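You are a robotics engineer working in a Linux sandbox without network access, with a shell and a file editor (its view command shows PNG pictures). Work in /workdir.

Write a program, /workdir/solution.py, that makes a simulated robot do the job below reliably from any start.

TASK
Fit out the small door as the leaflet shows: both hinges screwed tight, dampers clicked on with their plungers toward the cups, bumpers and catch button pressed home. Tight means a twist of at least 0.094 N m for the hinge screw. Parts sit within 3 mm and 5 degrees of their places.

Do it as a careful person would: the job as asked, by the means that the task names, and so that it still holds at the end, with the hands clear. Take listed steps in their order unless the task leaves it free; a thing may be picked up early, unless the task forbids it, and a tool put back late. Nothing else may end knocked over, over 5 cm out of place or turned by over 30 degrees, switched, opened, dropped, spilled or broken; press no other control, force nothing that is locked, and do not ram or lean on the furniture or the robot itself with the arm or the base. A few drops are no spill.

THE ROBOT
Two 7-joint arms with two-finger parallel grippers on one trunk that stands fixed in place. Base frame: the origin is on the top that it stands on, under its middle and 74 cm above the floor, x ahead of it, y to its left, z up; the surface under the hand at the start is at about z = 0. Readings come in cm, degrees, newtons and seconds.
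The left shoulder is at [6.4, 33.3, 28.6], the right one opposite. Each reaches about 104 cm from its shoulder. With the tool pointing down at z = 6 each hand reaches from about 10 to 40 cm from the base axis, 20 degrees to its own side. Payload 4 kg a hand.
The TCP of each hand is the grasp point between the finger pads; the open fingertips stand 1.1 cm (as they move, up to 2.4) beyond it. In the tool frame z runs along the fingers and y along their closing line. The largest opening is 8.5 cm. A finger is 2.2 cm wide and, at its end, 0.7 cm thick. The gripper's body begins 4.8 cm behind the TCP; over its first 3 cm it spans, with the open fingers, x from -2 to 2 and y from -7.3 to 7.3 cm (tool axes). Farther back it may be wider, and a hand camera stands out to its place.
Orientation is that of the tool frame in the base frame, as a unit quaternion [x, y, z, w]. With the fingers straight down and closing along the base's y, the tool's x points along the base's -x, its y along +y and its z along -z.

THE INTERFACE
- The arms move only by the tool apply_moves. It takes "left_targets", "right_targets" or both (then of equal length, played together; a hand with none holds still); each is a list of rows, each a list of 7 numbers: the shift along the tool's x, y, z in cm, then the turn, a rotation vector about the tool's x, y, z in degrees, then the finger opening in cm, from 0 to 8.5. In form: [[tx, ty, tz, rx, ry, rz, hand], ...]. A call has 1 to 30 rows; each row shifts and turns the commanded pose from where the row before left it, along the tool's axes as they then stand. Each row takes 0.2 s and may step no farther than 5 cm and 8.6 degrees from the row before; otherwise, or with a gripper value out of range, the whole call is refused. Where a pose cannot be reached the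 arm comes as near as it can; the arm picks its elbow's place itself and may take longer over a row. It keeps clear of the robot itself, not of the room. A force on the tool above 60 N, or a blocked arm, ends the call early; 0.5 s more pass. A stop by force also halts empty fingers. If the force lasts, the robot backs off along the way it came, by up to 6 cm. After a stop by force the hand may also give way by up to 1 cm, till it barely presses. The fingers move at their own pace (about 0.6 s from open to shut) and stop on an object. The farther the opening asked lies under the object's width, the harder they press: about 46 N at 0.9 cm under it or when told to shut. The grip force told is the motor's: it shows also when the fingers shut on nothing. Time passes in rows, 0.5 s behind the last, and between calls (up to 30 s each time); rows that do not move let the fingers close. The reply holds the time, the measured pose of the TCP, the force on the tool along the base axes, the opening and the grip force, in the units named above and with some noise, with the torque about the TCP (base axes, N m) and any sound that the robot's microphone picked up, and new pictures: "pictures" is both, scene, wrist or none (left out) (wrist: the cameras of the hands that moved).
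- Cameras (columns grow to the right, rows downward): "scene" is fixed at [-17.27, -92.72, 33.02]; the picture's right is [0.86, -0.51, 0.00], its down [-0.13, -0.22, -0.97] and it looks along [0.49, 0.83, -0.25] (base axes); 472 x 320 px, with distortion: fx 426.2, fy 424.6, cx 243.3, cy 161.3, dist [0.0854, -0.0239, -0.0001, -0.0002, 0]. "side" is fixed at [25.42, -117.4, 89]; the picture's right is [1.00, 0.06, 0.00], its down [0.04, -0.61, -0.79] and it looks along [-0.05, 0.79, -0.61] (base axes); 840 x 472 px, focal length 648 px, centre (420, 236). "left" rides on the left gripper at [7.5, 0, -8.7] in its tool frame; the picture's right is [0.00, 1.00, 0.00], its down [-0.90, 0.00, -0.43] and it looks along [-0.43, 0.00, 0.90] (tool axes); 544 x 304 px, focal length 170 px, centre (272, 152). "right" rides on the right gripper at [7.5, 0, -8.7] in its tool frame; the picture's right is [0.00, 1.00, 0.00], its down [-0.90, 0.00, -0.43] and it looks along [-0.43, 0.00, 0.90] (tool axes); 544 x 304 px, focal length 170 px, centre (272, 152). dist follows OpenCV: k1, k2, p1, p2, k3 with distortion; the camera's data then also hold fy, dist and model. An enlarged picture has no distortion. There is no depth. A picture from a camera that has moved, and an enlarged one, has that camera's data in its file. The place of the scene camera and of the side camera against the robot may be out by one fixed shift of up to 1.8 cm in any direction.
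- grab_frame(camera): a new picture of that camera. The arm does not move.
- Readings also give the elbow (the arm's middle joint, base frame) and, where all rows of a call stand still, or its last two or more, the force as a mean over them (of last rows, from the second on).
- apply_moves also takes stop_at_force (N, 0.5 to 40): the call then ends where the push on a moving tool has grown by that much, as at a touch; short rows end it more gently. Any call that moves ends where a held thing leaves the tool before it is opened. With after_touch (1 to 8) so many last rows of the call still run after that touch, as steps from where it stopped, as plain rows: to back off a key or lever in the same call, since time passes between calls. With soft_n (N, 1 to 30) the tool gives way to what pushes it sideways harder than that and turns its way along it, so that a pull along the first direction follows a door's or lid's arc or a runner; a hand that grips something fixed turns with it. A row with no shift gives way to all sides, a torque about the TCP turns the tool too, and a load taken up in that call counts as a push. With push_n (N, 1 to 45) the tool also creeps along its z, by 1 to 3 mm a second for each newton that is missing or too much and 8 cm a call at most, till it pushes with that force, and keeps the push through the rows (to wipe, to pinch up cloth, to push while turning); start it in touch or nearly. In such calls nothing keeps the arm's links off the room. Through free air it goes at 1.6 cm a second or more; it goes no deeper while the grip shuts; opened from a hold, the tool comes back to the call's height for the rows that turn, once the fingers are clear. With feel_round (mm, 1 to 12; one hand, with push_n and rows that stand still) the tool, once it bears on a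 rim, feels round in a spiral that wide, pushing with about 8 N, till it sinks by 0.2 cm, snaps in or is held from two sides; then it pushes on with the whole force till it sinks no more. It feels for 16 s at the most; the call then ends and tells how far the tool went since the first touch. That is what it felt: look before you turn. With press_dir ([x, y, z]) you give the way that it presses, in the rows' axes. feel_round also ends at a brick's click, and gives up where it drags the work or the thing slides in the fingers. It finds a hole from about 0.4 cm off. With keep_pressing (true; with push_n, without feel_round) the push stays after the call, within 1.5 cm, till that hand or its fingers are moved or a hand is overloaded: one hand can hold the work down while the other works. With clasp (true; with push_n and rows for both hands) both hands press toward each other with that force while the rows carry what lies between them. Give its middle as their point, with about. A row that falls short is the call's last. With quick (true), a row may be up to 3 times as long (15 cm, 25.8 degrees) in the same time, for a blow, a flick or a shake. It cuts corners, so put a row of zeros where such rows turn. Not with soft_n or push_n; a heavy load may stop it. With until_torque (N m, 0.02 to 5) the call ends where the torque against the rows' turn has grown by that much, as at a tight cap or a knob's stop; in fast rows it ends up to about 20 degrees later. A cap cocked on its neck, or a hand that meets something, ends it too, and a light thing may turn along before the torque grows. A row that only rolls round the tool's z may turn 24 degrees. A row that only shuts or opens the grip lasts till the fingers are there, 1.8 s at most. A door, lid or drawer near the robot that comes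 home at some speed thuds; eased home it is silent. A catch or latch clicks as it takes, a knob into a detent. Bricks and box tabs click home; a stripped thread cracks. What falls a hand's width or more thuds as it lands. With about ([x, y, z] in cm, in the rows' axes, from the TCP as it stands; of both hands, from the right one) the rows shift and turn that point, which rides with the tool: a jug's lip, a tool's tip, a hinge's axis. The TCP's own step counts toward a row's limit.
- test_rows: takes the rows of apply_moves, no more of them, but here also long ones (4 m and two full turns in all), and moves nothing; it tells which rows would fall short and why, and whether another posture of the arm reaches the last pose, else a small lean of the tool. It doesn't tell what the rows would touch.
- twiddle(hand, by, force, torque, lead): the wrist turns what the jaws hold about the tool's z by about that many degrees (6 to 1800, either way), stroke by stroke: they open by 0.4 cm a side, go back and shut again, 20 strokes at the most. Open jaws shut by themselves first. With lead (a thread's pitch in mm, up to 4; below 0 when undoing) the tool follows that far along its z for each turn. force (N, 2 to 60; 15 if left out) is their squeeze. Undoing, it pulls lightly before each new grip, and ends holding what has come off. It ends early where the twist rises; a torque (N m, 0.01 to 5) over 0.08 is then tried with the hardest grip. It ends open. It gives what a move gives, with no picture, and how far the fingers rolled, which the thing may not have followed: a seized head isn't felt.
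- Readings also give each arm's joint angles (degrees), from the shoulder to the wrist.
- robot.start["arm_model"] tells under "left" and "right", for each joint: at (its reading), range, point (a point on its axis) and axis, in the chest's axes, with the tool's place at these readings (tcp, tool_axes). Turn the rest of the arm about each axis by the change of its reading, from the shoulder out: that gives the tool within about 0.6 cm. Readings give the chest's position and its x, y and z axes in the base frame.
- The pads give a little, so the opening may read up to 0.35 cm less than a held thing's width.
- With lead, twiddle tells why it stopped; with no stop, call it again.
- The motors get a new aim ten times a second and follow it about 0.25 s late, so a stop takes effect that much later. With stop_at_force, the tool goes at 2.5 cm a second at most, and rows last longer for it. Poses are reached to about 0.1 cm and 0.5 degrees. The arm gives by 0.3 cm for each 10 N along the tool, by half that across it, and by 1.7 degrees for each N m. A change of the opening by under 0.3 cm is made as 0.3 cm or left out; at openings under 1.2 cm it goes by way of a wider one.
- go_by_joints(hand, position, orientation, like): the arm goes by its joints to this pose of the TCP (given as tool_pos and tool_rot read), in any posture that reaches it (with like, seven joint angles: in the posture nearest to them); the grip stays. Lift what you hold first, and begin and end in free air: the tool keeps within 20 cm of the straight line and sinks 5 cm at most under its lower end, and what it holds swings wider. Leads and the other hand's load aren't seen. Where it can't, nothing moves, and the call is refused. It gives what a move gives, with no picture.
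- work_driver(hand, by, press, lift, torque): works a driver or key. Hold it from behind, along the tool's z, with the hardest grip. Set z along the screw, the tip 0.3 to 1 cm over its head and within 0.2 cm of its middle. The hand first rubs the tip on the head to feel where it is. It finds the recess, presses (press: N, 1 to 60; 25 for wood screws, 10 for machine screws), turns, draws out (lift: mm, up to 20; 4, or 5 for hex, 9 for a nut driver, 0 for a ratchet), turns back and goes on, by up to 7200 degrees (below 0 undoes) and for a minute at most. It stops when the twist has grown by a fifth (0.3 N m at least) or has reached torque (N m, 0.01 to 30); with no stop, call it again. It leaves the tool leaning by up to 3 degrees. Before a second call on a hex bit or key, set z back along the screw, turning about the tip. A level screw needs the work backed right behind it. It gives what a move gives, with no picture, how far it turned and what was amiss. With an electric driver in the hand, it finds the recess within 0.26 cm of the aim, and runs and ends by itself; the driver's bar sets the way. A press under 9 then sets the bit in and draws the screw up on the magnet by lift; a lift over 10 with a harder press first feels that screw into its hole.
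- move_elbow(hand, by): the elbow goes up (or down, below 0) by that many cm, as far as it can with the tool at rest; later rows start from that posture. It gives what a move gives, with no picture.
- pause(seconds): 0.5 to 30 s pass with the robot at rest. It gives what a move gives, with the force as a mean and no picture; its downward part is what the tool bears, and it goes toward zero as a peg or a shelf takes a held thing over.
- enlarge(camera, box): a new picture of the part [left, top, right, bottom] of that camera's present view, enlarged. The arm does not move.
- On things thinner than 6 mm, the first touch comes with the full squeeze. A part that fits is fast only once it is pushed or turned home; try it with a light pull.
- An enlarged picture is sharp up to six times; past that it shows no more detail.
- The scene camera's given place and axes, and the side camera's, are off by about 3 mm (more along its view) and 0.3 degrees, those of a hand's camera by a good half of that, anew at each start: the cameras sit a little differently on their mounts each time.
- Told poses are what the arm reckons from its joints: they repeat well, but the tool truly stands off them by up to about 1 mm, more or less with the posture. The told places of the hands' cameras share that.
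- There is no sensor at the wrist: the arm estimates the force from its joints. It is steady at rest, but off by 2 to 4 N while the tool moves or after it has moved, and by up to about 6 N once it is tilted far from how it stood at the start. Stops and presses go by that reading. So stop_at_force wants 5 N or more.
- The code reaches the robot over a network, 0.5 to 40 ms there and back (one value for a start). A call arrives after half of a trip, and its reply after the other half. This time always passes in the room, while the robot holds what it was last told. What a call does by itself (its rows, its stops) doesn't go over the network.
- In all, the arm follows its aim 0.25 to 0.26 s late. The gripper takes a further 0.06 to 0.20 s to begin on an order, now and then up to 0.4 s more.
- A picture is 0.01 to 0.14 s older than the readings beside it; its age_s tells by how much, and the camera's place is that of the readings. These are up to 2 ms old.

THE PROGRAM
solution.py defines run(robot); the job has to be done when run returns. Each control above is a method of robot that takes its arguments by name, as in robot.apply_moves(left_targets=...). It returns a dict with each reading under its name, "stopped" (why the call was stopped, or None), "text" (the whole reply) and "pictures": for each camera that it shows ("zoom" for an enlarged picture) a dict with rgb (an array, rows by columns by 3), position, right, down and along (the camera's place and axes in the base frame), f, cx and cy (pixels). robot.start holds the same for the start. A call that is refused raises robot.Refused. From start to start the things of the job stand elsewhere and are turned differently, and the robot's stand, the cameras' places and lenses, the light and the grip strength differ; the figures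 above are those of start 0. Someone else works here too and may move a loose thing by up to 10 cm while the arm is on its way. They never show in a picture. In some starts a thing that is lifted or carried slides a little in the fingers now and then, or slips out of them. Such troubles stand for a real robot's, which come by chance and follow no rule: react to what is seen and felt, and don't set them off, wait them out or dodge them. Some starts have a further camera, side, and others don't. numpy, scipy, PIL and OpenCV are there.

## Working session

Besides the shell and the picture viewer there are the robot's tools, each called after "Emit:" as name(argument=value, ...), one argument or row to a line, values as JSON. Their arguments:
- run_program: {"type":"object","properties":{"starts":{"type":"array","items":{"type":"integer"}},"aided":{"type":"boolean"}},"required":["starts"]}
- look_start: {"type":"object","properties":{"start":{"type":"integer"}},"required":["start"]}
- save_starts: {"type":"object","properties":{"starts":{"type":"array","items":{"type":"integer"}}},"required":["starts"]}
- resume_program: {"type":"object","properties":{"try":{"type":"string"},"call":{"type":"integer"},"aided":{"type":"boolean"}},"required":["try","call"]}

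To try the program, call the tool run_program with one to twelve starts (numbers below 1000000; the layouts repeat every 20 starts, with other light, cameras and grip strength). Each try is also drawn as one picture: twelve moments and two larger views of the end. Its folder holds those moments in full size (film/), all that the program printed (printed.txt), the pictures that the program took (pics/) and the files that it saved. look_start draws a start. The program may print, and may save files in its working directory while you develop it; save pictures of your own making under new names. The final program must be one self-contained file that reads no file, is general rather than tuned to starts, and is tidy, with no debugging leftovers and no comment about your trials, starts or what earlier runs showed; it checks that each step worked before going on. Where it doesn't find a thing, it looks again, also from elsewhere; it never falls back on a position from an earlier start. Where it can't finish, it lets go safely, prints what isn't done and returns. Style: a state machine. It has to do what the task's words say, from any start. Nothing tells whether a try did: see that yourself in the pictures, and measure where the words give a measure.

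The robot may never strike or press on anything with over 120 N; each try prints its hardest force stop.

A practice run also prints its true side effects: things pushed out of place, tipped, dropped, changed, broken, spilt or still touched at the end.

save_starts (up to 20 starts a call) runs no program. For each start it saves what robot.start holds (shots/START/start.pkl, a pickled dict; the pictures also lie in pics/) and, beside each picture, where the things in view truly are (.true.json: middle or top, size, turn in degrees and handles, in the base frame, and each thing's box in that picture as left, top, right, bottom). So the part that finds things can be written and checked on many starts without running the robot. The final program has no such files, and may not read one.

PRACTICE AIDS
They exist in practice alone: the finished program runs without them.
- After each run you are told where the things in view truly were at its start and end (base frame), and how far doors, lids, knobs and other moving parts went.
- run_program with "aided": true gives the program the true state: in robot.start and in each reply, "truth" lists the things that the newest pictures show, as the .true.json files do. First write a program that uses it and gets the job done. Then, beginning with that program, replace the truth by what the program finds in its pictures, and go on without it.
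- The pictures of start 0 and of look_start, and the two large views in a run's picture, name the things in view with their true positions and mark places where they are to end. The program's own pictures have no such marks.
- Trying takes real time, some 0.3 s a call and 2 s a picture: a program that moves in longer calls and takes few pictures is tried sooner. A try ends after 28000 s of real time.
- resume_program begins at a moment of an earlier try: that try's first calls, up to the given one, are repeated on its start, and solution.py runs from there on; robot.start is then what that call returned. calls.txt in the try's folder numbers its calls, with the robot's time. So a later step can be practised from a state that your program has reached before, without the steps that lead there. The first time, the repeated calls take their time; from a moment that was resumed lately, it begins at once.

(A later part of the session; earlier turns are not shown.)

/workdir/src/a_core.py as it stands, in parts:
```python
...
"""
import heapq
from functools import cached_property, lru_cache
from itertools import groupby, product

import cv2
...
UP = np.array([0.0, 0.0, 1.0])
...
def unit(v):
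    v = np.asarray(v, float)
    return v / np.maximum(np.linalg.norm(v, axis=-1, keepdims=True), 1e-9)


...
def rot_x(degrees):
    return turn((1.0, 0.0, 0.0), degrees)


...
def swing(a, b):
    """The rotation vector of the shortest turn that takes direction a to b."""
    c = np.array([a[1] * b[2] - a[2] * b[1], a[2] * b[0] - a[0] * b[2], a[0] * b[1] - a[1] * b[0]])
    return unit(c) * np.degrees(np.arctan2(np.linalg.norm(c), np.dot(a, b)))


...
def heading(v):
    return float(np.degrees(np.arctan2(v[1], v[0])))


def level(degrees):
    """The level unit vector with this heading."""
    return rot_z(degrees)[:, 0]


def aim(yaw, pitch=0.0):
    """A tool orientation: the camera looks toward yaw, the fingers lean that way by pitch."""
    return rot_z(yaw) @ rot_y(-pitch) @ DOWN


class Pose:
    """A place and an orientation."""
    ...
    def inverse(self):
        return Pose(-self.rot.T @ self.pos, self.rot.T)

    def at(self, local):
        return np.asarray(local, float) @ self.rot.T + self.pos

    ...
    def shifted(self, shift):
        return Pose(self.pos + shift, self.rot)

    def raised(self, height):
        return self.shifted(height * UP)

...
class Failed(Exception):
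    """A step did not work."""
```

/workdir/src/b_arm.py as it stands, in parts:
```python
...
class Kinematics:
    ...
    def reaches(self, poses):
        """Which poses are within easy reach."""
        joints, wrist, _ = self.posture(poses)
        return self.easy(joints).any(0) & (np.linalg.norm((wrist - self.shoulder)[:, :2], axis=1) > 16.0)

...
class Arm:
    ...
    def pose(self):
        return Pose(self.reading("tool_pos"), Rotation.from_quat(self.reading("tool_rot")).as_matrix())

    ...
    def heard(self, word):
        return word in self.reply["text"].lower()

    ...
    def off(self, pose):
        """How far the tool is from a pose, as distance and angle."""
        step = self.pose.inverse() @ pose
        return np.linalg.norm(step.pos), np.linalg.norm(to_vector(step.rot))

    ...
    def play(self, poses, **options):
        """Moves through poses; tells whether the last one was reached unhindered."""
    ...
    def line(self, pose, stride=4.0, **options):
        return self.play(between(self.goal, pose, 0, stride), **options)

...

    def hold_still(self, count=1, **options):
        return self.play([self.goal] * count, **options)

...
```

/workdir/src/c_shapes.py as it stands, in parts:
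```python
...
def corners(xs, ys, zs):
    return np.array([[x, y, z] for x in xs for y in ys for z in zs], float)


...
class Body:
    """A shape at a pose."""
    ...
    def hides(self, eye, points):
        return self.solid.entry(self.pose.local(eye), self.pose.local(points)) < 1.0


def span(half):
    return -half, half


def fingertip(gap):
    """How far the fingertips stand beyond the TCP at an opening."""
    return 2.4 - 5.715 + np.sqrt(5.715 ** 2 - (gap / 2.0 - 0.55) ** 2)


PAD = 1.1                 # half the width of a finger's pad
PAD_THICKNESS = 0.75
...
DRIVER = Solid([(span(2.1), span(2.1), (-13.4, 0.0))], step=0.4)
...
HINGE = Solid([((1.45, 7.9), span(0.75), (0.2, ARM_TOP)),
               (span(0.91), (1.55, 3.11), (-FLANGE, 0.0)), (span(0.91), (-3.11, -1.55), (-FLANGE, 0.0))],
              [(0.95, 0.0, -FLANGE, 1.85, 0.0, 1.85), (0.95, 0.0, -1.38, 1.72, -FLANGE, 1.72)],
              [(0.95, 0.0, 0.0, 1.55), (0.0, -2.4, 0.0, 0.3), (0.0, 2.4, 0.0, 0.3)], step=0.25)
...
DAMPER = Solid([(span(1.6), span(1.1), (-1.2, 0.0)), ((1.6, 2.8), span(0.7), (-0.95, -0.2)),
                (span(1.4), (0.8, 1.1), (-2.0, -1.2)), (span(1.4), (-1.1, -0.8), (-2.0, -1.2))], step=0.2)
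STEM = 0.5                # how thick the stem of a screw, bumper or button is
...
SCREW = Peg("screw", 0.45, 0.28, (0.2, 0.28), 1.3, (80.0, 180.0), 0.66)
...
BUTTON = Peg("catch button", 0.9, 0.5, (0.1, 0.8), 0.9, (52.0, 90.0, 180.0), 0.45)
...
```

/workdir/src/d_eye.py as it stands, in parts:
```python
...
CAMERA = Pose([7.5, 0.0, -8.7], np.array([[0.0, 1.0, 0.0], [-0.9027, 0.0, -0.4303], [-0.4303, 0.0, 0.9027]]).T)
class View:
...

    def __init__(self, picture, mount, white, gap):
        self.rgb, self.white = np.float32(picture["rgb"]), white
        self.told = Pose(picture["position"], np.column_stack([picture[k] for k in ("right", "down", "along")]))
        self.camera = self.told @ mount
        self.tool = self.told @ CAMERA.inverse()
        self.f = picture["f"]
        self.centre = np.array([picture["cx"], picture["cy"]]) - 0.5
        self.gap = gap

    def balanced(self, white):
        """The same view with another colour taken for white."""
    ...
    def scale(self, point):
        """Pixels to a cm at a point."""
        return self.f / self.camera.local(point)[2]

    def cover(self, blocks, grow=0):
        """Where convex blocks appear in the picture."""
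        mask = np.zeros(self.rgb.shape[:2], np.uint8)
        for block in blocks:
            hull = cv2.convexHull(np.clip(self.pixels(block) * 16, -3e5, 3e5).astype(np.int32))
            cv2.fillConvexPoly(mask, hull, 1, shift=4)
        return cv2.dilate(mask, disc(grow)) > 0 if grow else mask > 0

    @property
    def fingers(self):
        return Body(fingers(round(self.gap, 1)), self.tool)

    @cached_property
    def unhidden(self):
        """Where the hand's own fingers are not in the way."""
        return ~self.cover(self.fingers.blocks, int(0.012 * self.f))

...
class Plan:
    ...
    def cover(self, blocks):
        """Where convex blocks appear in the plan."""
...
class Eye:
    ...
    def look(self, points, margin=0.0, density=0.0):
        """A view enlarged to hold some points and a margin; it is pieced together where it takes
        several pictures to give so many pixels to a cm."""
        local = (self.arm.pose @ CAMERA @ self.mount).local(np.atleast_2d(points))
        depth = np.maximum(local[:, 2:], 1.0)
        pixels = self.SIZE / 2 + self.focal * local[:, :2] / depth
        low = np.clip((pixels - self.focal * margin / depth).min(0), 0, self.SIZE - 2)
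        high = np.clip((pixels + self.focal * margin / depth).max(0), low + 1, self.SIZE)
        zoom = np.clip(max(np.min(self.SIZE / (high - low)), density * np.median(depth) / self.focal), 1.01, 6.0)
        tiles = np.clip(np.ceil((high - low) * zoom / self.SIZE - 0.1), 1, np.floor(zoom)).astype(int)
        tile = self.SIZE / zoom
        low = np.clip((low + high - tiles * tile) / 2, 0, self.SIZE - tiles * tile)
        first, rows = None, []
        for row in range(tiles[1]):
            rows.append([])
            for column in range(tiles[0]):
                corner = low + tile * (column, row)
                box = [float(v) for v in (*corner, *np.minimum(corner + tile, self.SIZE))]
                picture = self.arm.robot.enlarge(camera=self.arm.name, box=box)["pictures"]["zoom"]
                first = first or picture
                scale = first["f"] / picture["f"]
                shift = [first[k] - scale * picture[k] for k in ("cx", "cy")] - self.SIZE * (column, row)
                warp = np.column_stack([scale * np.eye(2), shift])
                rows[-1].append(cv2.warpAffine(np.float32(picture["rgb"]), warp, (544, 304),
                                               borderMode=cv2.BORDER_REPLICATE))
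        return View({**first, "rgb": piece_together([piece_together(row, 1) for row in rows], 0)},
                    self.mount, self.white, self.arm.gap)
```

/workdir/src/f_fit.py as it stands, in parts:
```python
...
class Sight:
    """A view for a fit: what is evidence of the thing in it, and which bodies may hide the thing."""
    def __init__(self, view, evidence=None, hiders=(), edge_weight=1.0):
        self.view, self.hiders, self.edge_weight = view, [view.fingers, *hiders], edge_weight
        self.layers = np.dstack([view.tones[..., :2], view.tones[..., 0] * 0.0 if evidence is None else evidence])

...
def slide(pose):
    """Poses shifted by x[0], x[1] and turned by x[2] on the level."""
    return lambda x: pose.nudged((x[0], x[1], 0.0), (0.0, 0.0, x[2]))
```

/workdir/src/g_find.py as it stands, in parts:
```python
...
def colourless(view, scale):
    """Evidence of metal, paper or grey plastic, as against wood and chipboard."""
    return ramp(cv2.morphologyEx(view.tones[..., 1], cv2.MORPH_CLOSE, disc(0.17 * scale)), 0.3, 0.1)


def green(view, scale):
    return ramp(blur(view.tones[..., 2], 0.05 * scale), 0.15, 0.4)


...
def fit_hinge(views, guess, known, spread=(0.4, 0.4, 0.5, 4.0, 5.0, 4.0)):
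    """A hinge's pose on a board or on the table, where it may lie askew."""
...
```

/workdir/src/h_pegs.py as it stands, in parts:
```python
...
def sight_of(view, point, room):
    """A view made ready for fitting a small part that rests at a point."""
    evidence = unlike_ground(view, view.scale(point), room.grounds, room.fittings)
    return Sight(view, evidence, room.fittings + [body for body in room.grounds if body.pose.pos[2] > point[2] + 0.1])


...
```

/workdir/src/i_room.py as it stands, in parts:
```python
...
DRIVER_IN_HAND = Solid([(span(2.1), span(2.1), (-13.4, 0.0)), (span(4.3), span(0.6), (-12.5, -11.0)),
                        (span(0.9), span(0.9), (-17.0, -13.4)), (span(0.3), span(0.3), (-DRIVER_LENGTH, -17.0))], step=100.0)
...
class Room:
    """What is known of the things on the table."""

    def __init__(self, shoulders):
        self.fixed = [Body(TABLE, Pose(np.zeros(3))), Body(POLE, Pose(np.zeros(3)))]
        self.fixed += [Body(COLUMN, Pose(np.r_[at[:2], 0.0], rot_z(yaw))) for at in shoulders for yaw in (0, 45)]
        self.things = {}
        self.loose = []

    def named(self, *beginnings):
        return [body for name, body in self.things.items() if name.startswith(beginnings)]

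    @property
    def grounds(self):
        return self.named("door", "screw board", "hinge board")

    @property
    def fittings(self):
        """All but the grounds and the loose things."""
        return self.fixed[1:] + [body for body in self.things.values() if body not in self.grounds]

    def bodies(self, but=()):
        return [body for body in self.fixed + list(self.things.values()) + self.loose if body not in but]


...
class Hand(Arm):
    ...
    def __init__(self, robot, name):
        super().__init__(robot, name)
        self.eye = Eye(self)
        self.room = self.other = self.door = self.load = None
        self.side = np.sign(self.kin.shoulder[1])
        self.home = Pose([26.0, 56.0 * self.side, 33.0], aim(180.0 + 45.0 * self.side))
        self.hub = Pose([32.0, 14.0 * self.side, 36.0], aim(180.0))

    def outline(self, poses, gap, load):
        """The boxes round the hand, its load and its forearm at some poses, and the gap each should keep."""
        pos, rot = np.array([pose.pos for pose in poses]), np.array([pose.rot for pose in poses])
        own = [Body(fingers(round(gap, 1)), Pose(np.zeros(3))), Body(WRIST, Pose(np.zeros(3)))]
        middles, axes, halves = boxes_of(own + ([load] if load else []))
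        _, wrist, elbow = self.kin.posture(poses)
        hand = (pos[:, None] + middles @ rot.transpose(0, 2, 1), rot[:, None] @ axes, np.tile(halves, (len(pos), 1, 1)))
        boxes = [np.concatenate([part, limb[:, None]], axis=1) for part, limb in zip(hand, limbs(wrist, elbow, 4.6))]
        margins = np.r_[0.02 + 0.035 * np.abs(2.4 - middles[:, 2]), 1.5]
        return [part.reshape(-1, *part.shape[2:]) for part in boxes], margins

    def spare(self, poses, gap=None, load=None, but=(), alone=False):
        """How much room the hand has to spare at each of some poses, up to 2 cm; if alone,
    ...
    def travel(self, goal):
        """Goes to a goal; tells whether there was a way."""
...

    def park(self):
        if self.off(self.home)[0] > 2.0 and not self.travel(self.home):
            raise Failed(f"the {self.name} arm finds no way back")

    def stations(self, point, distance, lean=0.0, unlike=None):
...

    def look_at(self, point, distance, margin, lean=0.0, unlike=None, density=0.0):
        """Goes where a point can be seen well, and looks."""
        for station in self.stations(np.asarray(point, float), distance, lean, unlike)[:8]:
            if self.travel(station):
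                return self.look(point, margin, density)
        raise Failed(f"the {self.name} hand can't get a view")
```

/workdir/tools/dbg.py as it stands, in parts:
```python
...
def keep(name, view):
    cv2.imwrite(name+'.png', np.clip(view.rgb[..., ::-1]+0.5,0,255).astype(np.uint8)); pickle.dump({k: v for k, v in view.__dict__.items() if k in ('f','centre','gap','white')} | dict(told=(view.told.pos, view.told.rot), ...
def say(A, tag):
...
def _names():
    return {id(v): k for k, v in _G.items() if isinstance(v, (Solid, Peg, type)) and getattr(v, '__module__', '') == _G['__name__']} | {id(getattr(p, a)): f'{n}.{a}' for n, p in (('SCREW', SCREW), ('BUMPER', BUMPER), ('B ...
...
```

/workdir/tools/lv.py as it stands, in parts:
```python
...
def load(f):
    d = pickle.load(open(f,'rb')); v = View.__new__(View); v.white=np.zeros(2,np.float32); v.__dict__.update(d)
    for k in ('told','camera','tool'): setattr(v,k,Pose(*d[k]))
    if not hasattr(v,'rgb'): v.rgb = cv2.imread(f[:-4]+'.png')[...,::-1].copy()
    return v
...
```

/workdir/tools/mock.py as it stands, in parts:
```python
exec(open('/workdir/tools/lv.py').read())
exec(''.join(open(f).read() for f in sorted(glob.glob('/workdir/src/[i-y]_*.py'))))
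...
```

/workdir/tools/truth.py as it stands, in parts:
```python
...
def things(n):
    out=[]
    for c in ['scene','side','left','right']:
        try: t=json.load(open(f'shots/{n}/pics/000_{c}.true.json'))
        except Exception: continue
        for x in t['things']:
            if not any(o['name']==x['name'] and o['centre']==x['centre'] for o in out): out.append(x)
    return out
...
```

```bash
cd /workdir; python3 - <<'E'
import re
def sub(f, a, b, n=1):
    s=open(f).read(); assert a in s, (f, a[:50]); open(f,'w').write(s.replace(a,b,n))

sub('src/a_core.py','import heapq\n','import heapq\nfrom copy import copy\nfrom enum import Enum, auto\n')

sub('src/b_arm.py','''    def hold_still(self''','''    def feel(self, pose, beyond, way=-UP, firm=0.26, step=0.15):
        """Goes along a way in small steps, to a pose and so far beyond it, till something holds
        the tool up. Tells how far short of the pose that was, or None where nothing did."""
        ahead, free = (pose.pos - self.goal.pos) @ way, self.force @ way
        for left in np.linspace(ahead, -beyond, int(np.ceil((ahead + beyond) / step - 0.1)) + 1)[1:]:
            error = self.pose.pos - self.goal.pos
            if left > 0.0 and error @ way > -0.14:
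                self.goal = self.goal.shifted(0.5 * (error - way * (error @ way)))
            moved = self.play([pose.shifted(-left * way)])
            lag = (self.goal.pos - self.pose.pos) @ way
            if not moved or lag + 0.02 * (free - self.force @ way) > firm:
                short = (pose.pos - self.pose.pos) @ way
                self.play([self.goal.shifted(-(lag + 0.02) * way)])
                return short
        return None

    def press(self, forces):
        """Presses straight down with one force after another; tells whether something snapped home."""
        for force in forces:
            self.hold_still(8, push_n=force, press_dir=(-UP @ self.goal.rot).tolist())
            if self.heard("snap"):
                return True
        return False

    def hold_still(self''')

# views know the load
sub('src/d_eye.py','def __init__(self, picture, mount, white, gap):','def __init__(self, picture, mount, white, gap, load):')
sub('src/d_eye.py','''        self.gap = gap

''','''        self.gap, self.load = gap, load

    def of_load(self):
        """The same view in the tool frame, for a look at what the hand holds."""
        view = copy(self)
        view.__dict__.pop("unhidden", None)
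        view.camera, view.tool, view.load = self.tool.inverse() @ self.camera, Pose(np.zeros(3)), None
        return view

''')
sub('src/d_eye.py','''    def fingers(self):
        return Body(fingers(round(self.gap, 1)), self.tool)
''','''    def hand(self):
        """The hand's own fingers and its load."""
        load = [Body(self.load.solid, self.tool @ self.load.pose)] if self.load else []
        return [Body(fingers(round(self.gap, 1)), self.tool)] + load
''')
sub('src/d_eye.py','''        """Where the hand's own fingers are not in the way."""
        return ~self.cover(self.fingers.blocks, int(0.012 * self.f))''','''        """Where the hand is not in the way."""
        return ~self.cover([block for body in self.hand for block in body.blocks], int(0.012 * self.f))''')
sub('src/d_eye.py','self.mount, self.white, self.arm.gap)','self.mount, self.white, self.arm.gap, self.arm.load)')
sub('src/f_fit.py','[view.fingers, *hiders]','[*view.hand, *hiders]')

sub('src/i_room.py','''        self.room = self.other = self.door = self.load = None
''','''        self.room = self.other = self.held = self.grasp = None
''')
sub('src/i_room.py','''    def outline(self''','''    @property
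    def load(self):
        """What the hand holds, in the tool frame."""
        return self.held and Body(self.held.whole, self.grasp.tool.inverse())

    def outline(self''')
sub('src/i_room.py','''    def look_at(self''','''    def peek(self, pose, points, heights):
        """Goes to a place above a pose from where neither hand nor load hides some points."""
        poses = [pose.raised(height).shifted(aside * level(way)) for height in heights
                 for aside, way in [(0.0, 0), *product((1.2, 2.5, 4.0, 6.0), range(0, 360, 45))]]
        own = [Body(fingers(round(self.gap, 1)), Pose(np.zeros(3)))] + ([self.load] if self.held else [])
        costs = 3.0 * np.maximum(0.6 - self.spare(poses, self.gap, self.load), 0.0) + 9.0 * ~self.kin.reaches(poses)
        for k, station in enumerate(poses):
            hidden = [body.hides(CAMERA.pos, station.local(points)) for body in own]
            hidden += [body.hides(station.at(CAMERA.pos), points) for body in self.room.fittings]
            costs[k] += 6.0 * np.any(hidden, axis=0).mean() + 0.1 * np.linalg.norm(station.pos - pose.pos)
        self.go(poses[np.argmin(costs)])

    def look_at(self''')
sub('src/i_room.py','''    def park(self):
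        if self.off(self.home)[0] > 2.0 and not self.travel(self.home):
            raise Failed(f"the {self.name} arm finds no way back")
''','''    def go(self, goal):
        if not self.travel(goal):
            raise Failed(f"the {self.name} arm finds no way")

    def move(self, goal, stride=0.5):
        """A short straight move close to things."""
        if not self.line(goal, stride, stop_at_force=12.0):
            raise Failed(f"the {self.name} hand met something")

    def park(self):
        if self.off(self.home)[0] > 2.0:
            self.go(self.home)
''')
sub('tools/lv.py',"v.white=np.zeros(2,np.float32); v.__dict__.update(d)","v.white=np.zeros(2,np.float32); v.load=None; v.__dict__.update(d)\n    if isinstance(v.load,tuple): v.load=Body(eval(v.load[0]),Pose(*v.load[1:]))")
sub('tools/dbg.py',"tool=(view.tool.pos, view.tool.rot))","tool=(view.tool.pos, view.tool.rot), load=view.load and (_names()[id(view.load.solid)], view.load.pose.pos, view.load.pose.rot))")
E
cat > src/h_things.py <<'E'


# ----------------------------------------------------------------------------- the things to be handled

FIT, PASS, MOVE = range(3)      # a grasp serves to fit a thing, to pass it to the other hand, or only to move it

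PITCHES = (0, -10, 10, -20, 20, -30, 30, -40, 40, -50, 50)
OFFSETS = (0.0, -0.45, 0.45, -0.85, 0.85)


class Grasp:
    """A way to hold a thing: the tool's pose in the thing's frame and the width between the pads.
    A point of the thing lies between the pads, x off their middle and depth behind their tips."""

    def __init__(self, rot, point, x, depth, width, slack):
        self.tool = Pose(point - rot @ [x, 0.0, fingertip(width) - depth], rot)
        self.point, self.width, self.opening = np.array(point, float), width, round(width + slack, 2)
        self.use, self.cost = FIT, 0.6 * abs(x)

    @property
    def tips(self):
        return self.tool.at(corners(span(PAD), (0.0,), (fingertip(self.width),)))

    def serving(self, use, cost=0.0):
        self.use, self.cost = use, self.cost + cost
        return self


class Loose(Body):
    """A thing that rests on a ground of some height. The hand looks at it from its standoff
    before it takes it, knows it where it fits with its likeness, and frees it by its lift."""

    standoff, likeness, lift = 3.0, 0.45, 2.5

    def __init__(self, name, solid, pose, ground):
        super().__init__(solid, pose)
        self.name, self.whole, self.ground, self.tried = name, solid, ground, []

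    def awkward_grasps(self):
        return ()


class Hinge(Loose):
    def __init__(self, pose, ground):
        super().__init__("hinge", HINGE, pose, ground)

    def grasps(self):
        for yaw, pitch, along, x in product((0, 180), PITCHES[:9], (3.6, 4.6), (0.0, 0.5)):
            yield Grasp(aim(yaw, pitch), (along, 0.0, 0.95), x * np.sign(pitch), 0.6, 1.5, 1.8).serving(FIT, along - 3.6)

    def refit(self, view, room):
        self.pose, score = fit_hinge([view], self.pose, room.fittings, (0.5, 0.5, 0.1, 4.0, 1.0, 1.0))
        return score


class Damper(Loose):
    def __init__(self, pose, ground):
        super().__init__("damper", DAMPER, pose, ground)

    def grasps(self):
        for yaw, pitch in product((0, 180), PITCHES[:9]):
            yield Grasp(aim(yaw, pitch), (0.0, 0.0, -0.5), 0.01 * pitch, 0.45, 2.2, 1.2)

    def refit(self, view, room):
        sight = Sight(view, colourless(view, view.scale(self.pose.pos)), room.fittings)
        self.pose, score = fit(DAMPER, slide(self.pose), (0.5, 0.5, 5.0), [sight])
        return score


class Driver(Loose):
    """The electric screwdriver. It is held with the camera on the side where its bar hides the least."""

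    standoff, lift = 4.0, 9.5

    def __init__(self, pose):
        super().__init__("screwdriver", DRIVER, pose, 0.0)
        self.whole = DRIVER_IN_HAND

    def grasps(self):
        yield Grasp(aim(0.0), (0.0, 0.0, -2.3), 0.0, fingertip(4.2), 4.2, 2.0)

    def refit(self, view, room):
        self.pose, score = fit(DRIVER, slide(self.pose), (0.6, 0.6, 8.0), [Sight(view, green(view, view.scale(self.pose.pos)))])
        return score


class Part(Loose):
    """A screw, bumper or button, tilted so far from upright."""

    standoff, lift = 0.0, 2.0

    def __init__(self, peg, pose, tilt, ground):
        super().__init__(peg.name, peg.solid if tilt else peg.cap, pose, ground)
        self.peg, self.whole, self.tilt = peg, peg.solid, tilt

    def fit(self, sight, reach, angle):
        """Moves it to where a picture shows it, and tells how well it fits there."""
        self.pose, score = fit(self.solid, slide(self.pose), (reach, reach, angle if self.tilt % 180 else 0.1), [sight])
        return score

    def refit(self, view, room):
        return self.fit(sight_of(view, np.r_[self.pose.pos[:2], self.ground], room), 0.45, 12.0)

    def grasps(self):
        """The grasps across its head or its stem."""
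        peg, inward, lies = self.peg, self.pose.rot.T, self.tilt % 180
        along = heading(self.pose.rot[:, 2]) if lies else self.pose.yaw
        for yaw, pitch, x in product(range(0, 360, 180 if lies else 20), PITCHES + (-60,), OFFSETS):
            rot = inward @ aim(along + yaw, pitch)
            head = Grasp(rot, (0.0, 0.0, 0.0), x, 0.36 if lies and peg is BUTTON else 0.25, 2.0 * peg.radius, 0.9)
            upright = rot[2, 2] < -0.7 and head.tips[:, 2].min() + peg.tip > 0.7
            yield head.serving(FIT if upright else MOVE, 2.0 * upright * (1.0 + rot[2, 2]))
            stem = Grasp(rot, (0.0, 0.0, 0.28 - peg.tip), x, 0.28, STEM, 1.0)
            if self.tilt == 180.0 and stem.tips[:, 2].max() < -peg.head / 2 - 0.22:
                yield stem.serving(PASS)
        if 75.0 < self.tilt < 100.0:
            point = np.array([0.0, 0.0, 0.3 - peg.tip])
            depth = min(0.4, self.pose.at(point)[2] - self.ground - 0.03)
            for yaw, side in ((0.0, 1.0), (180.0, -1.0)):
                x = side * (PAD - (0.42 if peg is SCREW else 0.3))
                yield Grasp(inward @ aim(along + yaw), point, x, depth, STEM, 1.0).serving(PASS, -0.5 * side)

    def awkward_grasps(self):
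        """Grasps from any side, on whatever comes between the pads, for a part in a tight corner."""
        points = self.pose.at(self.solid.points)
        middle = self.pose.pos if self.tilt % 180 == 0 else points.mean(0)
        for yaw, pitch, roll in product(range(0, 360, 15), PITCHES + (-5, 5, -15, 15), (0, -8, 8)):
            rot = aim(yaw, pitch) @ rot_x(roll)
            local = (points - middle) @ rot
            reach = np.ptp(local[:, 1]) / 2 + 0.4 + PAD_THICKNESS
            for x in OFFSETS + (-1.15, 1.15):
                lowest = middle[2] - x * rot[2, 0] - PAD * abs(rot[2, 0]) - reach * abs(rot[2, 1])
                depth = (self.ground + 0.06 - lowest) / rot[2, 2]
                inside = np.minimum(PAD - np.abs(local[:, 0] + x), depth - local[:, 2])
                held, near = local[inside > 0.17], local[inside > -0.1]
                if len(held) > 8 and np.ptp(held[:, 1]) > max(0.45, np.ptp(near[:, 1]) - 0.2):
                    ends = [held[side * held[:, 1] > (side * held[:, 1]).max() - 0.05].mean(0) for side in (-1, 1)]
                    skew = np.linalg.norm(swing(ends[1] - ends[0], (0.0, 1.0, 0.0)))
                    point, width = middle + rot[:, 1] * (ends[0][1] + ends[1][1]) / 2, np.ptp(held[:, 1])
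                    grasp = Grasp(self.pose.rot.T @ rot, self.pose.local(point), x, depth, width, 0.7 + -width % 0.25)
                    yield grasp.serving(MOVE, 2.0 + 0.1 * abs(roll) + 0.1 * skew)

    def offered(self, across):
        """The grasp on its head from straight above, with the pads' edges along a direction."""
        edge = unit(np.r_[across[:2], 0.0])
        rot = np.column_stack([edge, np.cross(-UP, edge), -UP])
        return Grasp(rot, (0.0, 0.0, 0.0), 0.0, 0.22, 2.0 * self.peg.radius, 0.8)
E
grep -n "\.fingers\|\.load" src/*.py | grep -v "self.load" | head
```

```text
src/d_eye.py:24:        view.camera, view.tool, view.load = self.tool.inverse() @ self.camera, Pose(np.zeros(3)), None
src/d_eye.py:165:                    self.mount, self.white, self.arm.gap, self.arm.load)
src/i_room.py:113:                  other.outline([other.home if alone else other.goal], other.gap, other.load)[0]]
```

```bash
cd /workdir; cat tools/e11.py; sed -n 1,30p /tmp/t1.py
```

```text
def run(robot):
    t0=time.time()
    B = Bench(robot); L, R = B.hands
    def lap(s): log(s, 't', max(L.reply['t'],R.reply['t']), 'real', round(time.time()-t0), 'cpu', round(time.process_time()))
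    for h in B.hands: h.line(Pose(np.r_[h.goal.pos[:2], max(31, h.goal.pos[2])], h.goal.rot))
    B.things['unknown'] = Body(Solid([((12,80),span(80),(0,27))],step=100), Pose([0,0,0]))
    v = B.find_door(); door = B.things['door']; L.eye.white = v.white = whiteness(v, door.pose); v.__dict__.pop('tones')
    B.things['leaflet'] = Body(LEAFLET_ZONE, find_leaflet(v, (50,0), 40, [door])); lap('door')
    B.find_drivers(); del B.things['unknown']; lap('drivers')
    B.calibrate(R); B.calibrate(L); lap('calibrated')
    B.find_board('hinge board', HINGE_BOARD, (35,28)); B.find_drivers(); B.find_board('screw board', SCREW_BOARD, (26,-28)); lap('boards')
    sb = B.things['screw board'].pose.pos; pts = []
    for k,(v,place) in zip(range(3), B.overviews(np.array([10,sb[1]]), 17, R)):
        sc = v.scale(place); ev = unlike_ground(v, sc, B.room.grounds, B.room.fittings); keep(f'o{k}', v)
        for p in blobs(v, ev, sc, B.room.grounds):
            if 6<p[0]<45 and -62<p[1]<-5 and p[2]!=DOOR_TOP and all(np.linalg.norm(p-q)>1.2 for q in pts): pts.append(p)
    lap(f'{len(pts)} blobs')
    for k,p in enumerate(pts[:11]):
        try:
            v = R.look_at(p+0.4*UP, 21, 2.5, 10); keep(f'p{k}a', v)
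            v = R.look_at(p+0.4*UP, 21, 2.5, 45, v); keep(f'p{k}b', v)
        except Failed as e: print(k, p.round(), e)
    lap('done')
    pickle.dump(dict(pts=pts, things={k:(b.pose.pos,b.pose.rot) for k,b in B.things.items()}), open('out.pkl','wb'))
    R.park()
exec(open('/workdir/tools/lv.py').read())
import os
def closeups(s):
    d=f'/workdir/runs/022_start{s}'; o=pickle.load(open(d+'/out.pkl','rb')); out=[]
    for k,p in enumerate(o['pts'][:11]):
        vs=[load(f) for f in (f'{d}/p{k}a.pkl',f'{d}/p{k}b.pkl') if os.path.exists(f)]
        for v in vs: v.rgb=np.float32(v.rgb)
        out.append((p,vs))
    return o,out
SOL={'door':DOOR,'leaflet':LEAFLET_ZONE,'driver':DRIVER,'hand driver':HAND_DRIVER,'block':BLOCK,'hinge board':HINGE_BOARD,'screw board':SCREW_BOARD}
def bodies(o):
    b={k:Body(SOL[k],Pose(*v)) for k,v in o['things'].items()}
    g=[b[k] for k in ('door','screw board','hinge board')]
    return g,[x for x in b.values() if x not in g]
STARTS=(40,41,44,49,52,53,54,55,57,59)
def truths(n):
    o,T,view=data(n)
    return [(peg,t) for peg,nm in ((SCREW,'hinge screw'),(BUMPER,'push-in'),(BUTTON,'catch')) for t in T(nm)]
def candidates(views, point, grounds, known, pegs=PEGS):
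    ground=ground_at(point,grounds); point=np.r_[point[:2],ground]
    ev=[unlike_ground(v,v.scale(point),grounds,known) for v in views]
    hid=known+[g for g in grounds if g.pose.pos[2]>ground+0.1]
    sights=[Sight(v,e,hid) for v,e in zip(views,ev)]
    plan = Plan(views[0], point[2] + 0.5, point, 2.4, 0.06)
    laid = plan.lay(blur(ev[0], 0.02 * views[0].scale(point)))
    out=[]
    for peg in pegs:
        for tilt in peg.rests + ((0.0,) if ground>2 else ()):
            poses = [peg.lying(point, tilt, yaw) for yaw in range(0, 360, 12 if tilt % 180 else 360)]
            if not tilt: poses = [Pose(point + peg.stands * UP)]
```

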